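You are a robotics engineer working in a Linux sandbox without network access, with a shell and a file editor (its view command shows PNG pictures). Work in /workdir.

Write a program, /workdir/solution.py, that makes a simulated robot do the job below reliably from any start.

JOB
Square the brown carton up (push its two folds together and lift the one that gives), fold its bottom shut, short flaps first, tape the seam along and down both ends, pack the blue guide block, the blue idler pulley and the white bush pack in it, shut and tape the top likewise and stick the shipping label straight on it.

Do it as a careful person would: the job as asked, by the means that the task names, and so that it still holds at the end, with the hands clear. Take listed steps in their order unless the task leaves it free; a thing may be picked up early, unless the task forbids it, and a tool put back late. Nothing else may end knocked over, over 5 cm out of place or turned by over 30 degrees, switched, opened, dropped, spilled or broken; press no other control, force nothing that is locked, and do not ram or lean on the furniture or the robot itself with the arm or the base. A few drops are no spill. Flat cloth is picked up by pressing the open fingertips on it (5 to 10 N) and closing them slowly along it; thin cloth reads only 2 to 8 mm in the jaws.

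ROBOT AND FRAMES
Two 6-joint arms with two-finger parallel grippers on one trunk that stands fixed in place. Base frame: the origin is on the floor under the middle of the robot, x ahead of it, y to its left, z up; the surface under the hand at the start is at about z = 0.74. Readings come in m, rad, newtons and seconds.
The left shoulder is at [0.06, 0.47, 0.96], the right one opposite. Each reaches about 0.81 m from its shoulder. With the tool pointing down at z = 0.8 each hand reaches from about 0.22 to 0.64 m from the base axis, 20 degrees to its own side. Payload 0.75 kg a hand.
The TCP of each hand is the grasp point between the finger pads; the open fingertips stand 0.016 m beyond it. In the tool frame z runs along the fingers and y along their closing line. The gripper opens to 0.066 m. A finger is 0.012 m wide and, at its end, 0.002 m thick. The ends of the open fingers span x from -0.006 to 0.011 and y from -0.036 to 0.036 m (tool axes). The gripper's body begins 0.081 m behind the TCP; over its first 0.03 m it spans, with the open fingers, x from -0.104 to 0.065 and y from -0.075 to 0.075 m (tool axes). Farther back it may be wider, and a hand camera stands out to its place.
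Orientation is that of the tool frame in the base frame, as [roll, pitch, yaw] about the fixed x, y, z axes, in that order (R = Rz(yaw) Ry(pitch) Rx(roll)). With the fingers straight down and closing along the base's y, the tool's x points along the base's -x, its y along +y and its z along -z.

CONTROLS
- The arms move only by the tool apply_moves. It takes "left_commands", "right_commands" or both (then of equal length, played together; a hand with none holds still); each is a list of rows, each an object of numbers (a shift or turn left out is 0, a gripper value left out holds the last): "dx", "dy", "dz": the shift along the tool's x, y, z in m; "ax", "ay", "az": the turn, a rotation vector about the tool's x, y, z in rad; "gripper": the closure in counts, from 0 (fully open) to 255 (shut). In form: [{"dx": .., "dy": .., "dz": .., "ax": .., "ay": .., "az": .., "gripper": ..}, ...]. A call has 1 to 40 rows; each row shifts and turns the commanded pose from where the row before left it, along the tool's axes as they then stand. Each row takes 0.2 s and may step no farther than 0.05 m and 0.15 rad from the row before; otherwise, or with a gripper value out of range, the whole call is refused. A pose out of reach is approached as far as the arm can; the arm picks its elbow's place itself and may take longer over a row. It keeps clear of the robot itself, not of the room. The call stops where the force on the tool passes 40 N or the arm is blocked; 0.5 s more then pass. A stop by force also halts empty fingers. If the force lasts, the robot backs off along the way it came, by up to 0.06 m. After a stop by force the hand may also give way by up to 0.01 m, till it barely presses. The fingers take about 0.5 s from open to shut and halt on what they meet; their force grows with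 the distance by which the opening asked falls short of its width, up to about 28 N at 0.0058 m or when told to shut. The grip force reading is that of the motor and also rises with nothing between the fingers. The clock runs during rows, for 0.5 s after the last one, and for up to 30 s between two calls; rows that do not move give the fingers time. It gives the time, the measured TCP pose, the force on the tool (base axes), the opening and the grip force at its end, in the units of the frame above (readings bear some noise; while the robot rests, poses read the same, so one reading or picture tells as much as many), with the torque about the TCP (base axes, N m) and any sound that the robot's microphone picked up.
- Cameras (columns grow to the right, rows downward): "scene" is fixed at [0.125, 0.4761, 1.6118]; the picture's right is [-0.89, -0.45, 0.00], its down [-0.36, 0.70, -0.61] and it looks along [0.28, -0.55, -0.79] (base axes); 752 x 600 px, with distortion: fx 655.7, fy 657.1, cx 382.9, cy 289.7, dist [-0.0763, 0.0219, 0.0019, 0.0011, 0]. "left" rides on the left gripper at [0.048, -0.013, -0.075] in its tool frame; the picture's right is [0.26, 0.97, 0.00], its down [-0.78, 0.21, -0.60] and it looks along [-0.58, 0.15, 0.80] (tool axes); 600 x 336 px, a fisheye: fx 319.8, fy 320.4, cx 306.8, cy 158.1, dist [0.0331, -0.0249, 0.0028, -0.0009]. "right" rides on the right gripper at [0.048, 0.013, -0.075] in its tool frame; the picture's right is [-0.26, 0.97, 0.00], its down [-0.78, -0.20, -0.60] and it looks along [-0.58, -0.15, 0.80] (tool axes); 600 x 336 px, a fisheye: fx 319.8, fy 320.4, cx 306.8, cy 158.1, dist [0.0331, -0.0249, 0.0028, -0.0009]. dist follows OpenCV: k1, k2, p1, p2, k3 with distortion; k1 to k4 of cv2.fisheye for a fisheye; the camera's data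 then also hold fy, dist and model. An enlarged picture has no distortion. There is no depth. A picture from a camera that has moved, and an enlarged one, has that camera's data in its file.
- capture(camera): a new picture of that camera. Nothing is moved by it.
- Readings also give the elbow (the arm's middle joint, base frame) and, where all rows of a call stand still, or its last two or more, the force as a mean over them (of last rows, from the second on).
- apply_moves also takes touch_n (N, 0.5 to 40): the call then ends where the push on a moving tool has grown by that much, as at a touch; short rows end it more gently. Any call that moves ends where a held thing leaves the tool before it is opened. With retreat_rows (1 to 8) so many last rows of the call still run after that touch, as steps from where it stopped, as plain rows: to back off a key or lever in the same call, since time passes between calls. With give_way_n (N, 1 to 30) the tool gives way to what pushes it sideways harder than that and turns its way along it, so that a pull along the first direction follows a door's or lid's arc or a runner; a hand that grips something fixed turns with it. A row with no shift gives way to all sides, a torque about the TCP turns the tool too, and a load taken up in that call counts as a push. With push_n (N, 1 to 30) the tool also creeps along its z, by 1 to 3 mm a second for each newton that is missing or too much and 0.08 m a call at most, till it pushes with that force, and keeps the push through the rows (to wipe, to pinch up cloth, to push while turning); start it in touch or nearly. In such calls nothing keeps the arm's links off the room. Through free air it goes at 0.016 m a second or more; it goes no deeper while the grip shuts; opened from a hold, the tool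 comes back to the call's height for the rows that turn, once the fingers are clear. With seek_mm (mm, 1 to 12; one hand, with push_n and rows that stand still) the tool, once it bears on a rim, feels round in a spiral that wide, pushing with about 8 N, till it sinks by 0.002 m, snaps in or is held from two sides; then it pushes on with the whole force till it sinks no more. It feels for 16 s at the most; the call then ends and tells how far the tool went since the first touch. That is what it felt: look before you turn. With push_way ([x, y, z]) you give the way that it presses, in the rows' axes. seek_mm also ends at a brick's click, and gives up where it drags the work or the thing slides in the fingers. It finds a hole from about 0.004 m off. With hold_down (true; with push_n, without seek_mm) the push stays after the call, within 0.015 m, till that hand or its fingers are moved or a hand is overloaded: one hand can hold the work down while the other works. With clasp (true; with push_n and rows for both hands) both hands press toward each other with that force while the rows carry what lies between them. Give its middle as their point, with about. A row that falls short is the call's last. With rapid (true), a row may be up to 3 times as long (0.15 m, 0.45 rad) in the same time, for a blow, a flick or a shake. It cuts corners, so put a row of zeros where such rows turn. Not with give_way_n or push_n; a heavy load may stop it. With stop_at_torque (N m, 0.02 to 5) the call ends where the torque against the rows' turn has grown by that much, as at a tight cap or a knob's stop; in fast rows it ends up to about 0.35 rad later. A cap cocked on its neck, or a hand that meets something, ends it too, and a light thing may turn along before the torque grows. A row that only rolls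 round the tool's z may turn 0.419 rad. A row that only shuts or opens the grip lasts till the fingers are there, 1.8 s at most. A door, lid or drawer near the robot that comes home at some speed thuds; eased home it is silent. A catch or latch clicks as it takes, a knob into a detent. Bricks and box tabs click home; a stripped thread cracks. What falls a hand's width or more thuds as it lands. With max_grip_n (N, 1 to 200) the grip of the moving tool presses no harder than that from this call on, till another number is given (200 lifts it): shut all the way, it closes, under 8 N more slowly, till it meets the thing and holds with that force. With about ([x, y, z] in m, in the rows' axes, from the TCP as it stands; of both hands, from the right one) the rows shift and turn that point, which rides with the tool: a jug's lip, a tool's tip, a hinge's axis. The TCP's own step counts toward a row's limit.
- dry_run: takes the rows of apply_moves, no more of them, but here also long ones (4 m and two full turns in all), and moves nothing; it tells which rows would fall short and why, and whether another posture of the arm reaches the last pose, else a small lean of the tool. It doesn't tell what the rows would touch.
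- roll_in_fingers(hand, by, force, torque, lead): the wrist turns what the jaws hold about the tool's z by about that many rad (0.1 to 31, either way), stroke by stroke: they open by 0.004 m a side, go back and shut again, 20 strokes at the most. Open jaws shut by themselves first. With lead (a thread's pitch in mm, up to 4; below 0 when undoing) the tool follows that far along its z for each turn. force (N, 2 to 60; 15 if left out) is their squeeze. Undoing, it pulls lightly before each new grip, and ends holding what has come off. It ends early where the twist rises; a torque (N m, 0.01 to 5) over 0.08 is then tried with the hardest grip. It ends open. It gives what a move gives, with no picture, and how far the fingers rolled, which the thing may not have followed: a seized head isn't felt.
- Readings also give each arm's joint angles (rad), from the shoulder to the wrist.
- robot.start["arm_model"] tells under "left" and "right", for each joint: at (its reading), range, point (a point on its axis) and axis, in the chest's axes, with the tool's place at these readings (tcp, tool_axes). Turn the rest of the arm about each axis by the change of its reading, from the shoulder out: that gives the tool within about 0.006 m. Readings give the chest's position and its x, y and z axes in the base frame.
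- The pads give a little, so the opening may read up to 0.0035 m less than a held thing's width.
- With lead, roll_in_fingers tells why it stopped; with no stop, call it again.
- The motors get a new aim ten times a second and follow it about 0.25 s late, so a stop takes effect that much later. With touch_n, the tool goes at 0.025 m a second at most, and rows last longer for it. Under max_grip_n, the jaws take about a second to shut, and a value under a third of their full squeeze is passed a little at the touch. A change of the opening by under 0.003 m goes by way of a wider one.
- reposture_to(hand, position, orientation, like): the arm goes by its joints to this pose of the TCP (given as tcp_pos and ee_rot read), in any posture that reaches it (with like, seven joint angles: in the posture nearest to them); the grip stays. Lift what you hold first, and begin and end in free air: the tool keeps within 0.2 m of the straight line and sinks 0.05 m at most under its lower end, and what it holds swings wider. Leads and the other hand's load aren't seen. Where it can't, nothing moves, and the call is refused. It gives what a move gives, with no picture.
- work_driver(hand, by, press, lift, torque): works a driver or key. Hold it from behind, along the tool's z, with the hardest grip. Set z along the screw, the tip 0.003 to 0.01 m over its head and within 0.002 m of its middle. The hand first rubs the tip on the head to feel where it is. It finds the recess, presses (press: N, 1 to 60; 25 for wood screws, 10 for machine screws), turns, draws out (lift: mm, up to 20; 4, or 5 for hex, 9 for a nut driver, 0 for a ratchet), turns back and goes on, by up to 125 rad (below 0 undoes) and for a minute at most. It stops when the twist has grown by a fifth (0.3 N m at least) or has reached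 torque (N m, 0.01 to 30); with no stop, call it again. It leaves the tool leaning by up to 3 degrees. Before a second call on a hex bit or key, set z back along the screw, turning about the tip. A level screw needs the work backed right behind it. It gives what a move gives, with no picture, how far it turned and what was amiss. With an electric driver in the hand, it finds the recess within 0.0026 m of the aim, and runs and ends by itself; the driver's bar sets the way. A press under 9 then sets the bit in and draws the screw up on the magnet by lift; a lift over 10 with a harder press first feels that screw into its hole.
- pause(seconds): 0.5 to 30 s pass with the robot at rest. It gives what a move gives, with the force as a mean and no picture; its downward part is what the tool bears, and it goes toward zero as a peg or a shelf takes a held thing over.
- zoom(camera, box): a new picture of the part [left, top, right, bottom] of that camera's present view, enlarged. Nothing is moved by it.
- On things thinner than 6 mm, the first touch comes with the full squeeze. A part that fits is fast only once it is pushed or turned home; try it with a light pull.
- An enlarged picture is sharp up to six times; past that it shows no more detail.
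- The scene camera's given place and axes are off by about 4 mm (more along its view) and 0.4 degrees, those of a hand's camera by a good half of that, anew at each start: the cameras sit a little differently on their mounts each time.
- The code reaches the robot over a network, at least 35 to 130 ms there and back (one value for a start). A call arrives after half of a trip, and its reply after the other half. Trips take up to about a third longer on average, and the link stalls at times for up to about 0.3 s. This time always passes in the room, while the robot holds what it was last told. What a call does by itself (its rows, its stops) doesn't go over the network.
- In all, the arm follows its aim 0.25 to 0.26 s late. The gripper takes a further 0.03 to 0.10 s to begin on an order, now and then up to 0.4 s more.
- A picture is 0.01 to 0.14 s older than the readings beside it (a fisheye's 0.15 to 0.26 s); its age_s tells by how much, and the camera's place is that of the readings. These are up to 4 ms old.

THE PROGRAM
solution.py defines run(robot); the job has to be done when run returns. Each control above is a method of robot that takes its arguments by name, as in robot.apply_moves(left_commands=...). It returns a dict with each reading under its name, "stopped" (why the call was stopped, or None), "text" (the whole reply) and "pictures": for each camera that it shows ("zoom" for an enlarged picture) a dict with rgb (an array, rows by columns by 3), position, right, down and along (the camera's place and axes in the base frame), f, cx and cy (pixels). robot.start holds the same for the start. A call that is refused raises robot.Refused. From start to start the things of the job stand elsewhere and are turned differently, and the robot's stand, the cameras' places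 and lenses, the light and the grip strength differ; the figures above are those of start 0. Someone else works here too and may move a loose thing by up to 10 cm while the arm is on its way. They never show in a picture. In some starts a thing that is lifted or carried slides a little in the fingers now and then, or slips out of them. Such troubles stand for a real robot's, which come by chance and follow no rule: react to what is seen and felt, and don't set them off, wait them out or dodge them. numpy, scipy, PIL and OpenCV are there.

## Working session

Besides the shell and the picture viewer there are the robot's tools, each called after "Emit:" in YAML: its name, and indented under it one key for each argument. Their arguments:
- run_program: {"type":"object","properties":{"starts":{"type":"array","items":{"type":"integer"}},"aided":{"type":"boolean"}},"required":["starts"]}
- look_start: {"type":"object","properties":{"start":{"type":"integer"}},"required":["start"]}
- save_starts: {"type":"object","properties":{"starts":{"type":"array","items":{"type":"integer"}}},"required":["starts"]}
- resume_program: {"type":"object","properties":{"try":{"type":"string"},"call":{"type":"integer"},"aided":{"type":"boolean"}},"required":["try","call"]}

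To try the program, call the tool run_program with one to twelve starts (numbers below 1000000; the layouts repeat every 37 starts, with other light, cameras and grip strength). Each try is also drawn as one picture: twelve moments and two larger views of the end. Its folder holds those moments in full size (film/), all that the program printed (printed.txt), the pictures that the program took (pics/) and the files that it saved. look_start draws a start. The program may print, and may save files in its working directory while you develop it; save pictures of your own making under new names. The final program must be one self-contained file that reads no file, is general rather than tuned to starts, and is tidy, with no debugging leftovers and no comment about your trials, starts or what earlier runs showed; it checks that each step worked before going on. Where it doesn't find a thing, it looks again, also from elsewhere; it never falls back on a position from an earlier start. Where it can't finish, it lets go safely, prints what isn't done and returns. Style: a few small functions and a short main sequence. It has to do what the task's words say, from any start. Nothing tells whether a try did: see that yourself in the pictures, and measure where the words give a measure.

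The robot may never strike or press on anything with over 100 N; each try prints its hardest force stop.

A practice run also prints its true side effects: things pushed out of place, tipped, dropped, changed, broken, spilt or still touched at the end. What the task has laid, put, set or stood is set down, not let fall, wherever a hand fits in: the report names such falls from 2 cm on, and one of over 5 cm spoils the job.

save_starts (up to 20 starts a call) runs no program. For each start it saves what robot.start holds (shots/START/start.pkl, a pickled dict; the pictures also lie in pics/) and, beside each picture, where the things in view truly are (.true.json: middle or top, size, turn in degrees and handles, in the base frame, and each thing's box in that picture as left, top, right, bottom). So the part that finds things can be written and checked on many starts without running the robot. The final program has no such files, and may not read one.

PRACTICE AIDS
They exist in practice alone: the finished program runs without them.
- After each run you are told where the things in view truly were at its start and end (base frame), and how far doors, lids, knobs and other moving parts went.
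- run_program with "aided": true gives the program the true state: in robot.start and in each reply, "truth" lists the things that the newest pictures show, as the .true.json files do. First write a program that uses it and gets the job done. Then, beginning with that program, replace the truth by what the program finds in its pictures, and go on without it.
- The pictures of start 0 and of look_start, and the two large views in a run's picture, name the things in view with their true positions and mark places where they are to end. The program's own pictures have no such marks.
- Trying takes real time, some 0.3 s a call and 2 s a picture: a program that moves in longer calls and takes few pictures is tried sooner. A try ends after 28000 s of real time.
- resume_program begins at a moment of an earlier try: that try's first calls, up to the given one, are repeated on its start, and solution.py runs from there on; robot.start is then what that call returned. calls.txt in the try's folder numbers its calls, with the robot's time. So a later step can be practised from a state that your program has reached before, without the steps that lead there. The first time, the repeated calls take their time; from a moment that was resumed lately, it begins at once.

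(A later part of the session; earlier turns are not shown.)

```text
truly, at the start (base frame, m): brown carton middle [0.45, -0.155, 0.742], turned -90.0 degrees; blue guide block middle [0.378, 0.03, 0.754], turned -68.0 degrees; brown carton inside top [0.406, -0.155, 0.828], turned -90.0 degrees; blue idler pulley middle [0.316, 0.17, 0.753], turned -32.0 degrees; white bush pack middle [0.354, 0.281, 0.755], turned -55.0 degrees; shipping label middle [0.543, 0.147, 0.815], turned -96.0 degrees; brown carton left bottom flap middle [0.36, -0.12, 0.749], turned to 0.0 degrees (shut 90.0, open 0.0); brown carton front bottom flap middle [0.356, -0.156, 0.742], turned to 0.0 degrees (shut 90.0, open 0.0); label feeder middle [0.569, 0.145, 0.777], turned -96.0 degrees; brown carton left wall middle [0.45, -0.12, 0.749], turned to 2.0 degrees (shut 90.0, open 0.0); brown carton back bottom flap middle [0.357, -0.325, 0.752], turned to 0.0 degrees (shut 90.0, open 0.0); brown carton back wall middle [0.451, -0.325, 0.752], turned to 178.0 degrees (shut 90.0, open 0.0); brown carton left top flap middle [0.54, -0.119, 0.749], turned to 0.0 degrees (shut 90.0, open 0.0); brown carton front top flap middle [0.544, -0.155, 0.742], turned to 0.0 degrees (shut 90.0, open 0.0); brown carton back top flap middle [0.545, -0.324, 0.752], turned to 0.0 degrees (shut 90.0, open 0.0)
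truly, at the end (base frame, m): brown carton middle [0.465, -0.106, 0.792], turned -51.0 degrees; shipping label middle [0.431, -0.141, 0.845], turned -143.0 degrees; red tape gun middle [0.494, -0.506, 0.769], turned 3.0 degrees; brown carton right top flap middle [0.447, -0.224, 0.835], turned to 95.0 degrees (shut 90.0, open 0.0); brown carton right wall middle [0.474, -0.257, 0.792], turned to 88.5 degrees (shut 90.0, open 0.0); brown carton back top flap middle [0.365, -0.191, 0.843], turned to 90.2 degrees (shut 90.0, open 0.0); brown carton back wall middle [0.332, -0.218, 0.792], turned to 91.5 degrees (shut 90.0, open 0.0); brown carton front top flap middle [0.431, -0.133, 0.843], turned to 90.3 degrees (shut 90.0, open 0.0); brown carton left top flap middle [0.35, -0.1, 0.838], turned to 91.5 degrees (shut 90.0, open 0.0); leaflet middle [0.803, -0.306, 0.873], turned -100.0 degrees
truly, parts that move: brown carton left bottom flap turns from 90 (shut) to 0 (open) degrees: 0 at the start, 0 to 149.1 on the way, 89.7 at the end; brown carton front bottom flap turns from 90 (shut) to 0 (open) degrees: 0 at the start, 0 to 90.4 on the way, 90 at the end; brown carton left wall turns from 90 (shut) to 0 (open) degrees: 2 at the start, 2 to 135 on the way, 88.5 at the end; brown carton back bottom flap turns from 90 (shut) to 0 (open) degrees: 0 at the start, 0 to 90.4 on the way, 90 at the end; brown carton back wall turns from 90 (shut) to 0 (open) degrees: 178 at the start, 45 to 178 on the way, 91.5 at the end; brown carton left top flap turns from 90 (shut) to 0 (open) degrees: 0 at the start, 0 to 148.8 on the way, 91.5 at the end; brown carton front top flap turns from 90 (shut) to 0 (open) degrees: 0 at the start, -0.1 to 90.4 on the way, 90.3 at the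 end; brown carton back top flap turns from 90 (shut) to 0 (open) degrees: 0 at the start, -0.7 to 90.5 on the way, 90.2 at the end
DONE 1253s call 515 C 398,-162,792 y39 up90 p0 w88 bt90 ft90 lt91 rt95

start 39: the program ran to its end; ended at 1145 s after 449 calls; force stops 1, the hardest at 44 N; side effects: none; picture: runs/109_start39/film.png
truly, at the start (base frame, m): brown carton middle [0.467, -0.154, 0.742], turned -82.0 degrees; blue guide block middle [0.414, 0.124, 0.754], turned -44.0 degrees; brown carton inside top [0.423, -0.161, 0.828], turned -82.0 degrees; blue idler pulley middle [0.547, 0.26, 0.753], turned 0.0 degrees; white bush pack middle [0.551, 0.092, 0.755], turned 87.0 degrees; shipping label middle [0.646, 0.09, 0.815], turned -75.0 degrees; brown carton front bottom flap middle [0.374, -0.168, 0.742], turned to 0.0 degrees (shut 90.0, open 0.0); brown carton left bottom flap middle [0.373, -0.133, 0.749], turned to 0.0 degrees (shut 90.0, open 0.0); brown carton back bottom flap middle [0.399, -0.336, 0.752], turned to 0.0 degrees (shut 90.0, open 0.0); brown carton left wall middle [0.462, -0.12, 0.749], turned to 2.0 degrees (shut 90.0, open 0.0); brown carton back wall middle [0.492, -0.322, 0.752], turned to 178.0 degrees (shut 90.0, open 0.0); brown carton left top flap middle [0.551, -0.107, 0.749], turned to 0.0 degrees (shut 90.0, open 0.0); brown carton front top flap middle [0.56, -0.141, 0.742], turned to 0.0 degrees (shut 90.0, open 0.0); brown carton back top flap middle [0.585, -0.309, 0.752], turned to 0.0 degrees (shut 90.0, open 0.0)
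truly, at the end (base frame, m): brown carton middle [0.41, 0.016, 0.792], turned -63.0 degrees; blue guide block middle [0.379, -0.01, 0.761], turned -152.0 degrees; brown carton inside top [0.333, -0.023, 0.748], turned -63.0 degrees; blue idler pulley middle [0.326, -0.057, 0.759], turned -42.0 degrees; white bush pack middle [0.488, 0.223, 0.755], turned 1.0 degrees; shipping label middle [0.646, 0.09, 0.815], turned -75.0 degrees; brown carton right top flap middle [0.391, -0.135, 0.882], turned to -0.8 degrees (shut 90.0, open 0.0); brown carton back top flap middle [0.259, -0.069, 0.886], turned to 0.6 degrees (shut 90.0, open 0.0); brown carton right wall middle [0.39, -0.135, 0.792], turned to 87.7 degrees (shut 90.0, open 0.0); brown carton back wall middle [0.259, -0.069, 0.792], turned to 92.3 degrees (shut 90.0, open 0.0); brown carton right bottom flap middle [0.369, -0.097, 0.745], turned to 89.8 degrees (shut 90.0, open 0.0); brown carton left top flap middle [0.279, 0.082, 0.882], turned to 0.0 degrees (shut 90.0, open 0.0); red tape gun middle [0.492, -0.616, 0.769], turned 1.0 degrees
truly, parts that move: brown carton front bottom flap turns from 90 (shut) to 0 (open) degrees: 0 at the start, 0 to 90.3 on the way, 90.1 at the end; brown carton left bottom flap turns from 90 (shut) to 0 (open) degrees: 0 at the start, 0 to 149.2 on the way, 89.8 at the end; brown carton back bottom flap turns from 90 (shut) to 0 (open) degrees: 0 at the start, 0 to 90.4 on the way, 90 at the end; brown carton left wall turns from 90 (shut) to 0 (open) degrees: 2 at the start, 2 to 135 on the way, 87.7 at the end; brown carton back wall turns from 90 (shut) to 0 (open) degrees: 178 at the start, 45 to 178 on the way, 92.3 at the end; brown carton left top flap turns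 from 90 (shut) to 0 (open) degrees: 0 at the start, 0 to 0 on the way, 0 at the end; brown carton front top flap turns from 90 (shut) to 0 (open) degrees: 0 at the start, -105 to 3.2 on the way, -58.1 at the end; brown carton back top flap turns from 90 (shut) to 0 (open) degrees: 0 at the start, -1.5 to 1.6 on the way, 0.6 at the end
  ! call 392 pick<pack stopped in row 3 (left hand): the force on the tool passed its limit at 44 N {}
RETRY step 11 call 442: the left hand cannot work at [0.327 0.118 0.814]
FAILED step 11 call 449 1145s: the left hand cannot work at [0.327 0.118 0.814] C 335,-27,792 y27 up90 p-0 w88 rb89

start 40: the program ran to its end; ended at 1279 s after 532 calls; force stops 0; side effects: none; picture: runs/109_start40/film.png
truly, at the start (base frame, m): brown carton middle [0.49, -0.172, 0.742], turned -75.0 degrees; blue guide block middle [0.449, 0.083, 0.754], turned -141.0 degrees; brown carton inside top [0.447, -0.184, 0.828], turned -75.0 degrees; blue idler pulley middle [0.318, 0.234, 0.753], turned 58.0 degrees; white bush pack middle [0.319, 0.038, 0.755], turned -160.0 degrees; shipping label middle [0.576, 0.068, 0.815], turned -78.0 degrees; brown carton left bottom flap middle [0.394, -0.161, 0.749], turned to 0.0 degrees (shut 90.0, open 0.0); brown carton front bottom flap middle [0.399, -0.196, 0.742], turned to 0.0 degrees (shut 90.0, open 0.0); brown carton left wall middle [0.481, -0.138, 0.749], turned to 2.0 degrees (shut 90.0, open 0.0); brown carton back bottom flap middle [0.442, -0.36, 0.752], turned to 0.0 degrees (shut 90.0, open 0.0); label feeder middle [0.601, 0.074, 0.777], turned -78.0 degrees; brown carton left top flap middle [0.568, -0.115, 0.749], turned to 0.0 degrees (shut 90.0, open 0.0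); brown carton back wall middle [0.533, -0.336, 0.752], turned to 178.0 degrees (shut 90.0, open 0.0); brown carton front top flap middle [0.581, -0.148, 0.742], turned to 0.0 degrees (shut 90.0, open 0.0)
truly, at the end (base frame, m): brown carton middle [0.464, -0.107, 0.792], turned -52.0 degrees; shipping label middle [0.429, -0.137, 0.845], turned -141.0 degrees; red tape gun middle [0.51, -0.604, 0.769], turned -4.0 degrees; brown carton right wall middle [0.472, -0.259, 0.792], turned to 87.7 degrees (shut 90.0, open 0.0); brown carton right top flap middle [0.444, -0.226, 0.835], turned to 95.4 degrees (shut 90.0, open 0.0); brown carton back top flap middle [0.364, -0.192, 0.843], turned to 90.1 degrees (shut 90.0, open 0.0); brown carton back wall middle [0.33, -0.218, 0.792], turned to 92.3 degrees (shut 90.0, open 0.0); leaflet middle [0.809, -0.384, 0.873], turned -92.0 degrees
truly, parts that move: brown carton left bottom flap turns from 90 (shut) to 0 (open) degrees: 0 at the start, 0 to 151.7 on the way, 89.7 at the end; brown carton front bottom flap turns from 90 (shut) to 0 (open) degrees: 0 at the start, 0 to 90.4 on the way, 90 at the end; brown carton left wall turns from 90 (shut) to 0 (open) degrees: 2 at the start, 2 to 135 on the way, 87.7 at the end; brown carton back bottom flap turns from 90 (shut) to 0 (open) degrees: 0 at the start, 0 to 90.4 on the way, 90 at the end; brown carton left top flap turns from 90 (shut) to 0 (open) degrees: 0 at the start, 0 to 150.6 on the way, 91.7 at the end; brown carton back wall turns from 90 (shut) to 0 (open) degrees: 178 at the start, 45 to 178 on the way, 92.3 at the end; brown carton front top flap turns from 90 (shut) to 0 (open) degrees: 0 at the start, -0.1 to 90.3 on the way, 90.3 at the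 end; brown carton back top flap turns from 90 (shut) to 0 (open) degrees: 0 at the start, -1.4 to 90.4 on the way, 90.1 at the end
  ! call 422 lay_gun<put_gun stopped in row 15 (right hand): the held thing left the tool {}
DONE 1278s call 532 C 397,-163,792 y38 up90 p0 w88 bt90 rt95

start 41: the program ran to its end; ended at 1577 s after 623 calls; force stops 0; side effects: none; picture: runs/109_start41/film.png
truly, at the start (base frame, m): brown carton middle [0.36, -0.084, 0.742], turned -58.0 degrees; blue guide block middle [0.453, 0.202, 0.754], turned -91.0 degrees; brown carton inside top [0.322, -0.108, 0.828], turned -58.0 degrees; blue idler pulley middle [0.298, 0.298, 0.753], turned 28.0 degrees; white bush pack middle [0.432, 0.282, 0.755], turned 14.0 degrees; shipping label middle [0.589, 0.118, 0.815], turned -125.0 degrees; brown carton left wall middle [0.341, -0.054, 0.749], turned to 2.0 degrees (shut 90.0, open 0.0); brown carton left bottom flap middle [0.265, -0.101, 0.749], turned to 0.0 degrees (shut 90.0, open 0.0); brown carton front bottom flap middle [0.28, -0.133, 0.742], turned to 0.0 degrees (shut 90.0, open 0.0); brown carton left top flap middle [0.418, -0.007, 0.749], turned to 0.0 degrees (shut 90.0, open 0.0); brown carton front top flap middle [0.44, -0.035, 0.742], turned to 0.0 degrees (shut 90.0, open 0.0); brown carton back wall middle [0.449, -0.229, 0.752], turned to 178.0 degrees (shut 90.0, open 0.0); label feeder middle [0.61, 0.103, 0.777], turned -125.0 degrees; brown carton back bottom flap middle [0.369, -0.278, 0.752], turned to 0.0 degrees (shut 90.0, open 0.0); brown carton back top flap middle [0.529, -0.179, 0.752], turned to 0.0 degrees (shut 90.0, open 0.0)
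truly, at the end (base frame, m): brown carton middle [0.464, -0.114, 0.792], turned -50.0 degrees; shipping label middle [0.431, -0.148, 0.845], turned -141.0 degrees; red tape gun middle [0.548, -0.474, 0.769], turned 7.0 degrees; brown carton right top flap middle [0.449, -0.233, 0.836], turned to 94.5 degrees (shut 90.0, open 0.0); brown carton right wall middle [0.478, -0.265, 0.792], turned to 87.8 degrees (shut 90.0, open 0.0); brown carton back top flap middle [0.368, -0.202, 0.843], turned to 90.1 degrees (shut 90.0, open 0.0); brown carton back wall middle [0.335, -0.23, 0.792], turned to 92.2 degrees (shut 90.0, open 0.0); brown carton front top flap middle [0.431, -0.141, 0.843], turned to 90.3 degrees (shut 90.0, open 0.0); brown carton left top flap middle [0.35, -0.111, 0.838], turned to 91.4 degrees (shut 90.0, open 0.0)
truly, parts that move: brown carton left wall turns from 90 (shut) to 0 (open) degrees: 2 at the start, 2 to 135 on the way, 87.8 at the end; brown carton left bottom flap turns from 90 (shut) to 0 (open) degrees: 0 at the start, 0 to 150.2 on the way, 89.7 at the end; brown carton front bottom flap turns from 90 (shut) to 0 (open) degrees: 0 at the start, 0 to 90.4 on the way, 90 at the end; brown carton left top flap turns from 90 (shut) to 0 (open) degrees: 0 at the start, 0 to 150 on the way, 91.4 at the end; brown carton front top flap turns from 90 (shut) to 0 (open) degrees: 0 at the start, -0.3 to 90.3 on the way, 90.3 at the end; brown carton back wall turns from 90 (shut) to 0 (open) degrees: 178 at the start, 45 to 178 on the way, 92.2 at the end; brown carton back bottom flap turns from 90 (shut) to 0 (open) degrees: 0 at the start, 0 to 90.5 on the way, 90 at the end; brown carton back top flap turns from 90 (shut) to 0 (open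) degrees: 0 at the start, -2 to 90.4 on the way, 90.1 at the end
  ! call 183 run_tape<tape_seam stopped in row 2 (right hand): the held thing left the tool {}
DONE 1577s call 623 C 400,-172,792 y40 up90 p0 w88 bt90 ft90 lt91 rt94

start 42: the program ran to its end; ended at 1208 s after 489 calls; force stops 0; side effects: none; picture: runs/109_start42/film.png
truly, at the start (base frame, m): brown carton middle [0.41, -0.029, 0.742], turned -76.0 degrees; blue guide block middle [0.357, 0.188, 0.754], turned 62.0 degrees; brown carton inside top [0.367, -0.04, 0.828], turned -76.0 degrees; blue idler pulley middle [0.416, 0.351, 0.753], turned 60.0 degrees; white bush pack middle [0.319, 0.318, 0.755], turned 113.0 degrees; shipping label middle [0.529, 0.192, 0.815], turned -82.0 degrees; brown carton left bottom flap middle [0.314, -0.016, 0.749], turned to 0.0 degrees (shut 90.0, open 0.0); brown carton front bottom flap middle [0.319, -0.051, 0.742], turned to 0.0 degrees (shut 90.0, open 0.0); label feeder middle [0.555, 0.196, 0.777], turned -82.0 degrees; brown carton left wall middle [0.401, 0.005, 0.749], turned to 2.0 degrees (shut 90.0, open 0.0); brown carton back bottom flap middle [0.36, -0.216, 0.752], turned to 0.0 degrees (shut 90.0, open 0.0); brown carton left top flap middle [0.489, 0.027, 0.749], turned to 0.0 degrees (shut 90.0, open 0.0); brown carton front top flap middle [0.501, -0.006, 0.742], turned to 0.0 degrees (shut 90.0, open 0.0); brown carton back wall middle [0.451, -0.194, 0.752], turned to 178.0 degrees (shut 90.0, open 0.0); brown carton back top flap middle [0.542, -0.171, 0.752], turned to 0.0 degrees (shut 90.0, open 0.0)
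truly, at the end (base frame, m): brown carton middle [0.455, -0.104, 0.792], turned -52.0 degrees; shipping label middle [0.418, -0.132, 0.845], turned -141.0 degrees; brown carton right top flap middle [0.435, -0.221, 0.839], turned to 90.0 degrees (shut 90.0, open 0.0); red tape gun middle [0.458, -0.416, 0.769], turned 12.0 degrees; brown carton right wall middle [0.462, -0.254, 0.792], turned to 88.8 degrees (shut 90.0, open 0.0); brown carton back top flap middle [0.354, -0.186, 0.843], turned to 90.1 degrees (shut 90.0, open 0.0); brown carton back wall middle [0.32, -0.213, 0.792], turned to 91.2 degrees (shut 90.0, open 0.0); brown carton front top flap middle [0.421, -0.13, 0.843], turned to 90.3 degrees (shut 90.0, open 0.0); brown carton left top flap middle [0.34, -0.096, 0.838], turned to 92.1 degrees (shut 90.0, open 0.0); brown carton left wall middle [0.313, -0.062, 0.792], turned to 88.8 degrees (shut 90.0, open 0.0)
truly, parts that move: brown carton left bottom flap turns from 90 (shut) to 0 (open) degrees: 0 at the start, 0 to 150.2 on the way, 89.8 at the end; brown carton front bottom flap turns from 90 (shut) to 0 (open) degrees: 0 at the start, 0 to 90.3 on the way, 90 at the end; brown carton left wall turns from 90 (shut) to 0 (open) degrees: 2 at the start, 2 to 135 on the way, 88.8 at the end; brown carton back bottom flap turns from 90 (shut) to 0 (open) degrees: 0 at the start, 0 to 90.5 on the way, 90 at the end; brown carton left top flap turns from 90 (shut) to 0 (open) degrees: 0 at the start, 0 to 151 on the way, 92.1 at the end; brown carton front top flap turns from 90 (shut) to 0 (open) degrees: 0 at the start, -0.3 to 90.4 on the way, 90.3 at the end; brown carton back wall turns from 90 (shut) to 0 (open) degrees: 178 at the start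, 45 to 178 on the way, 91.2 at the end; brown carton back top flap turns from 90 (shut) to 0 (open) degrees: 0 at the start, -0.4 to 90.3 on the way, 90.1 at the end
DONE 1208s call 489 C 388,-158,792 y38 up90 p0 w89 bt90 ft90 lt92 rt90

start 43: the program ran to its end; ended at 1403 s after 572 calls; force stops 0; side effects: none; picture: runs/109_start43/film.png
truly, at the start (base frame, m): brown carton middle [0.47, -0.165, 0.742], turned -90.0 degrees; blue guide block middle [0.43, 0.058, 0.754], turned 64.0 degrees; brown carton inside top [0.425, -0.165, 0.828], turned -90.0 degrees; blue idler pulley middle [0.343, 0.202, 0.753], turned 3.0 degrees; white bush pack middle [0.459, 0.184, 0.755], turned -126.0 degrees; shipping label middle [0.585, 0.07, 0.815], turned -90.0 degrees; brown carton front bottom flap middle [0.376, -0.165, 0.742], turned to 0.0 degrees (shut 90.0, open 0.0); brown carton left bottom flap middle [0.38, -0.13, 0.749], turned to 0.0 degrees (shut 90.0, open 0.0); brown carton back bottom flap middle [0.376, -0.335, 0.752], turned to 0.0 degrees (shut 90.0, open 0.0); brown carton left wall middle [0.47, -0.13, 0.749], turned to 2.0 degrees (shut 90.0, open 0.0); brown carton back wall middle [0.47, -0.335, 0.752], turned to 178.0 degrees (shut 90.0, open 0.0); label feeder middle [0.611, 0.07, 0.777], turned -90.0 degrees; brown carton right bottom flap middle [0.38, -0.37, 0.745], turned to -0.0 degrees (shut 90.0, open 0.0); brown carton right wall middle [0.47, -0.37, 0.745], turned to 2.0 degrees (shut 90.0, open 0.0); brown carton left top flap middle [0.56, -0.13, 0.749], turned to 0.0 degrees (shut 90.0, open 0.0); brown carton front top flap middle [0.564, -0.165, 0.742], turned to 0.0 degrees (shut 90.0, open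 0.0)
truly, at the end (base frame, m): brown carton middle [0.457, -0.112, 0.792], turned -52.0 degrees; shipping label middle [0.423, -0.142, 0.845], turned -143.0 degrees; red tape gun middle [0.488, -0.583, 0.769], turned 9.0 degrees; brown carton right wall middle [0.464, -0.263, 0.792], turned to 88.9 degrees (shut 90.0, open 0.0); brown carton right top flap middle [0.437, -0.229, 0.836], turned to 94.0 degrees (shut 90.0, open 0.0); brown carton back top flap middle [0.356, -0.195, 0.843], turned to 90.2 degrees (shut 90.0, open 0.0); brown carton back wall middle [0.322, -0.221, 0.792], turned to 91.1 degrees (shut 90.0, open 0.0); brown carton front top flap middle [0.423, -0.139, 0.843], turned to 90.4 degrees (shut 90.0, open 0.0); brown carton back bottom flap middle [0.356, -0.195, 0.742], turned to 90.0 degrees (shut 90.0, open 0.0)
truly, parts that move: brown carton front bottom flap turns from 90 (shut) to 0 (open) degrees: 0 at the start, 0 to 90.4 on the way, 90 at the end; brown carton left bottom flap turns from 90 (shut) to 0 (open) degrees: 0 at the start, 0 to 150.5 on the way, 89.7 at the end; brown carton back bottom flap turns from 90 (shut) to 0 (open) degrees: 0 at the start, 0 to 90.5 on the way, 90 at the end; brown carton left wall turns from 90 (shut) to 0 (open) degrees: 2 at the start, 2 to 135 on the way, 88.9 at the end; brown carton back wall turns from 90 (shut) to 0 (open) degrees: 178 at the start, 45 to 178 on the way, 91.1 at the end; brown carton right bottom flap turns from 90 (shut) to 0 (open) degrees: -0 at the start, -0 to 155.2 on the way, 89.7 at the end; brown carton right wall turns from 90 (shut) to 0 (open) degrees: 2 at the start, 2 to 135 on the way, 88.9 at the end; brown carton left top flap turns from 90 (shut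) to 0 (open) degrees: 0 at the start, 0 to 149.7 on the way, 92.2 at the end
  ! call 393 pick<pack stopped in row 12 (left hand): the held thing left the tool {}
DONE 1403s call 572 C 389,-167,792 y38 up90 p0 w89 bb90 bt90 ft90 rt94

start 44: the program ran to its end; ended at 1339 s after 542 calls; force stops 0; side effects: none; picture: runs/109_start44/film.png
truly, at the start (base frame, m): blue guide block middle [0.336, 0.079, 0.754], turned 101.0 degrees; brown carton inside top [0.468, -0.148, 0.828], turned -94.0 degrees; blue idler pulley middle [0.432, 0.199, 0.753], turned 135.0 degrees; white bush pack middle [0.479, 0.063, 0.755], turned 103.0 degrees; shipping label middle [0.585, 0.12, 0.815], turned -90.0 degrees; brown carton front bottom flap middle [0.419, -0.145, 0.742], turned to 0.0 degrees (shut 90.0, open 0.0); brown carton left bottom flap middle [0.425, -0.11, 0.749], turned to 0.0 degrees (shut 90.0, open 0.0); brown carton back bottom flap middle [0.408, -0.314, 0.752], turned to 0.0 degrees (shut 90.0, open 0.0); brown carton left wall middle [0.514, -0.116, 0.749], turned to 2.0 degrees (shut 90.0, open 0.0); brown carton right bottom flap middle [0.409, -0.349, 0.745], turned to -0.0 degrees (shut 90.0, open 0.0); brown carton back wall middle [0.501, -0.32, 0.752], turned to 178.0 degrees (shut 90.0, open 0.0); brown carton right wall middle [0.499, -0.355, 0.745], turned to 2.0 degrees (shut 90.0, open 0.0); brown carton left top flap middle [0.604, -0.121, 0.749], turned to 0.0 degrees (shut 90.0, open 0.0); brown carton front top flap middle [0.606, -0.157, 0.742], turned to 0.0 degrees (shut 90.0, open 0.0); brown carton back top flap middle [0.595, -0.326, 0.752], turned to 0.0 degrees (shut 90.0, open 0.0); label feeder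 middle [0.611, 0.12, 0.777], turned -90.0 degrees
truly, at the end (base frame, m): brown carton middle [0.461, -0.109, 0.792], turned -53.0 degrees; shipping label middle [0.424, -0.135, 0.845], turned -143.0 degrees; red tape gun middle [0.484, -0.535, 0.769], turned 10.0 degrees; brown carton right top flap middle [0.441, -0.226, 0.839], turned to 90.0 degrees (shut 90.0, open 0.0); brown carton right wall middle [0.467, -0.26, 0.792], turned to 88.8 degrees (shut 90.0, open 0.0); brown carton back top flap middle [0.36, -0.191, 0.843], turned to 90.0 degrees (shut 90.0, open 0.0); brown carton back wall middle [0.326, -0.217, 0.792], turned to 91.2 degrees (shut 90.0, open 0.0); brown carton front top flap middle [0.427, -0.135, 0.843], turned to 90.3 degrees (shut 90.0, open 0.0); brown carton left top flap middle [0.346, -0.1, 0.838], turned to 91.1 degrees (shut 90.0, open 0.0)
truly, parts that move: brown carton front bottom flap turns from 90 (shut) to 0 (open) degrees: 0 at the start, 0 to 90.4 on the way, 90 at the end; brown carton left bottom flap turns from 90 (shut) to 0 (open) degrees: 0 at the start, 0 to 151 on the way, 89.7 at the end; brown carton back bottom flap turns from 90 (shut) to 0 (open) degrees: 0 at the start, 0 to 90.5 on the way, 90 at the end; brown carton left wall turns from 90 (shut) to 0 (open) degrees: 2 at the start, 2 to 135 on the way, 88.8 at the end; brown carton right bottom flap turns from 90 (shut) to 0 (open) degrees: -0 at the start, -0 to 156.2 on the way, 89.7 at the end; brown carton back wall turns from 90 (shut) to 0 (open) degrees: 178 at the start, 45 to 178 on the way, 91.2 at the end; brown carton right wall turns from 90 (shut) to 0 (open) degrees: 2 at the start, 2 to 135 on the way, 88.8 at the end; brown carton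 left top flap turns from 90 (shut) to 0 (open) degrees: 0 at the start, 0 to 149.5 on the way, 91.1 at the end
  ! call 325 pick<pack stopped in row 12 (left hand): the held thing left the tool {}
  ! call 365 pick<pack stopped in row 12 (left hand): the held thing left the tool {}
DONE 1338s call 542 C 393,-163,792 y37 up90 p0 w89 bt90 ft90 lt91 rt90

start 45: the program ran to its end; ended at 1206 s after 514 calls; force stops 0; side effects: none; picture: runs/109_start45/film.png
truly, at the start (base frame, m): brown carton middle [0.463, -0.121, 0.742], turned -95.0 degrees; blue guide block middle [0.334, 0.073, 0.754], turned -71.0 degrees; brown carton inside top [0.419, -0.117, 0.828], turned -95.0 degrees; blue idler pulley middle [0.316, 0.175, 0.753], turned -105.0 degrees; white bush pack middle [0.403, 0.222, 0.755], turned 66.0 degrees; shipping label middle [0.527, 0.203, 0.815], turned -95.0 degrees; brown carton left bottom flap middle [0.377, -0.079, 0.749], turned to 0.0 degrees (shut 90.0, open 0.0); brown carton front bottom flap middle [0.37, -0.113, 0.742], turned to 0.0 degrees (shut 90.0, open 0.0); brown carton left wall middle [0.466, -0.086, 0.749], turned to 2.0 degrees (shut 90.0, open 0.0); brown carton back bottom flap middle [0.355, -0.282, 0.752], turned to 0.0 degrees (shut 90.0, open 0.0); brown carton back wall middle [0.449, -0.29, 0.752], turned to 178.0 degrees (shut 90.0, open 0.0); brown carton left top flap middle [0.556, -0.094, 0.749], turned to 0.0 degrees (shut 90.0, open 0.0); brown carton front top flap middle [0.557, -0.129, 0.742], turned to 0.0 degrees (shut 90.0, open 0.0); brown carton back top flap middle [0.542, -0.298, 0.752], turned to 0.0 degrees (shut 90.0, open 0.0); label feeder middle [0.552, 0.201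, 0.777], turned -95.0 degrees
truly, at the end (base frame, m): brown carton middle [0.464, -0.103, 0.792], turned -52.0 degrees; shipping label middle [0.427, -0.134, 0.845], turned -142.0 degrees; red tape gun middle [0.492, -0.571, 0.769], turned 20.0 degrees; brown carton right wall middle [0.471, -0.254, 0.792], turned to 88.8 degrees (shut 90.0, open 0.0); brown carton right top flap middle [0.444, -0.221, 0.839], turned to 90.0 degrees (shut 90.0, open 0.0); brown carton back top flap middle [0.363, -0.186, 0.843], turned to 90.1 degrees (shut 90.0, open 0.0); brown carton back wall middle [0.329, -0.213, 0.792], turned to 91.2 degrees (shut 90.0, open 0.0); brown carton front top flap middle [0.43, -0.13, 0.843], turned to 90.3 degrees (shut 90.0, open 0.0)
truly, parts that move: brown carton left bottom flap turns from 90 (shut) to 0 (open) degrees: 0 at the start, 0 to 150.8 on the way, 89.7 at the end; brown carton front bottom flap turns from 90 (shut) to 0 (open) degrees: 0 at the start, 0 to 90.4 on the way, 90 at the end; brown carton left wall turns from 90 (shut) to 0 (open) degrees: 2 at the start, 2 to 135 on the way, 88.8 at the end; brown carton back bottom flap turns from 90 (shut) to 0 (open) degrees: 0 at the start, 0 to 90.5 on the way, 90 at the end; brown carton back wall turns from 90 (shut) to 0 (open) degrees: 178 at the start, 45 to 178 on the way, 91.2 at the end; brown carton left top flap turns from 90 (shut) to 0 (open) degrees: 0 at the start, 0 to 150.7 on the way, 91.9 at the end; brown carton front top flap turns from 90 (shut) to 0 (open) degrees: 0 at the start, -0.1 to 90.4 on the way, 90.3 at the end; brown carton back top flap turns from 90 (shut) to 0 (open) degrees: 0 at the start, -0.7 to 90.3 on the way, 90.1 at the end
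  ! call 95 pick<clear_goods stopped in row 12 (left hand): the held thing left the tool {}
DONE 1206s call 514 C 396,-158,792 y38 up90 p0 w89 bt90 ft90 rt90

start 46: the program ran to its end; ended at 1349 s after 559 calls; force stops 0; side effects: none; picture: runs/109_start46/film.png
truly, at the start (base frame, m): brown carton middle [0.457, -0.167, 0.742], turned -99.0 degrees; blue guide block middle [0.442, 0.02, 0.754], turned -86.0 degrees; brown carton inside top [0.413, -0.161, 0.829], turned -99.0 degrees; blue idler pulley middle [0.422, 0.248, 0.753], turned 8.0 degrees; white bush pack middle [0.354, 0.153, 0.755], turned -24.0 degrees; shipping label middle [0.583, 0.036, 0.815], turned -98.0 degrees; brown carton left bottom flap middle [0.373, -0.119, 0.749], turned to 0.0 degrees (shut 90.0, open 0.0); brown carton front bottom flap middle [0.364, -0.153, 0.742], turned to 0.0 degrees (shut 90.0, open 0.0); brown carton left wall middle [0.462, -0.133, 0.749], turned to 2.0 degrees (shut 90.0, open 0.0); brown carton back bottom flap middle [0.338, -0.321, 0.752], turned to 0.0 degrees (shut 90.0, open 0.0); label feeder middle [0.609, 0.032, 0.777], turned -98.0 degrees; brown carton back wall middle [0.431, -0.335, 0.752], turned to 178.0 degrees (shut 90.0, open 0.0); brown carton right bottom flap middle [0.337, -0.356, 0.745], turned to -0.0 degrees (shut 90.0, open 0.0); brown carton left top flap middle [0.551, -0.146, 0.749], turned to 0.0 degrees (shut 90.0, open 0.0); brown carton front top flap middle [0.55, -0.182, 0.742], turned to 0.0 degrees (shut 90.0, open 0.0); brown carton right wall middle [0.426, -0.37, 0.745], turned to 2.0 degrees (shut 90.0, open 0.0)
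truly, at the end (base frame, m): brown carton middle [0.46, -0.108, 0.792], turned -53.0 degrees; shipping label middle [0.418, -0.141, 0.845], turned -144.0 degrees; red tape gun middle [0.547, -0.541, 0.769], turned 26.0 degrees; brown carton right wall middle [0.465, -0.259, 0.792], turned to 88.8 degrees (shut 90.0, open 0.0); brown carton right top flap middle [0.439, -0.225, 0.839], turned to 90.3 degrees (shut 90.0, open 0.0); brown carton back top flap middle [0.358, -0.19, 0.843], turned to 90.1 degrees (shut 90.0, open 0.0); brown carton back wall middle [0.324, -0.216, 0.792], turned to 91.2 degrees (shut 90.0, open 0.0); brown carton front top flap middle [0.426, -0.134, 0.843], turned to 90.3 degrees (shut 90.0, open 0.0)
truly, parts that move: brown carton left bottom flap turns from 90 (shut) to 0 (open) degrees: 0 at the start, 0 to 150.9 on the way, 89.8 at the end; brown carton front bottom flap turns from 90 (shut) to 0 (open) degrees: 0 at the start, 0 to 90.3 on the way, 90 at the end; brown carton left wall turns from 90 (shut) to 0 (open) degrees: 2 at the start, 2 to 135 on the way, 88.8 at the end; brown carton back bottom flap turns from 90 (shut) to 0 (open) degrees: 0 at the start, 0 to 90.5 on the way, 90 at the end; brown carton back wall turns from 90 (shut) to 0 (open) degrees: 178 at the start, 45 to 178 on the way, 91.2 at the end; brown carton right bottom flap turns from 90 (shut) to 0 (open) degrees: -0 at the start, -0 to 158.1 on the way, 89.7 at the end; brown carton left top flap turns from 90 (shut) to 0 (open) degrees: 0 at the start, 0 to 150.8 on the way, 91.9 at the end; brown carton front top flap turns from 90 (shut) to 0 (open) degrees: 0 at the start, 0 to 90.4 on the way, 90.3 at the end
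  ! call 239 lay_gun<put_gun stopped in row 10 (right hand): the held thing left the tool {'heard': 'thud'}
DONE 1349s call 559 C 392,-162,792 y37 up90 p0 w89 bt90 ft90 rt90
```

```bash
cd /workdir && wc -l src/*.py && cat lg.sh
```

```text
  482 src/a_core.py
  203 src/b_vision.py
  208 src/c_bench.py
  162 src/d_goods.py
  150 src/e_gun.py
  175 src/f_erect.py
  115 src/g_flaps.py
  126 src/h_tape.py
   79 src/i_pack.py
   77 src/j_label.py
   56 src/z_main.py
 1833 total
#!/bin/bash
# lg.sh run [from-call] [lines]
f=$(ls -d /workdir/runs/$1* | head -1)/log.txt
awk -v n=${2:-0} '/^\[/{k=substr($1,2)+0} k>=n' $f | grep -v ' pic \|stand_clear' | sed '/^Traceback/,$d' | sed -E 's/s [a-z_<>]+ \|/ |/; s/ \|\| / /' | cut -c1-260 | head -${3:-60}
```

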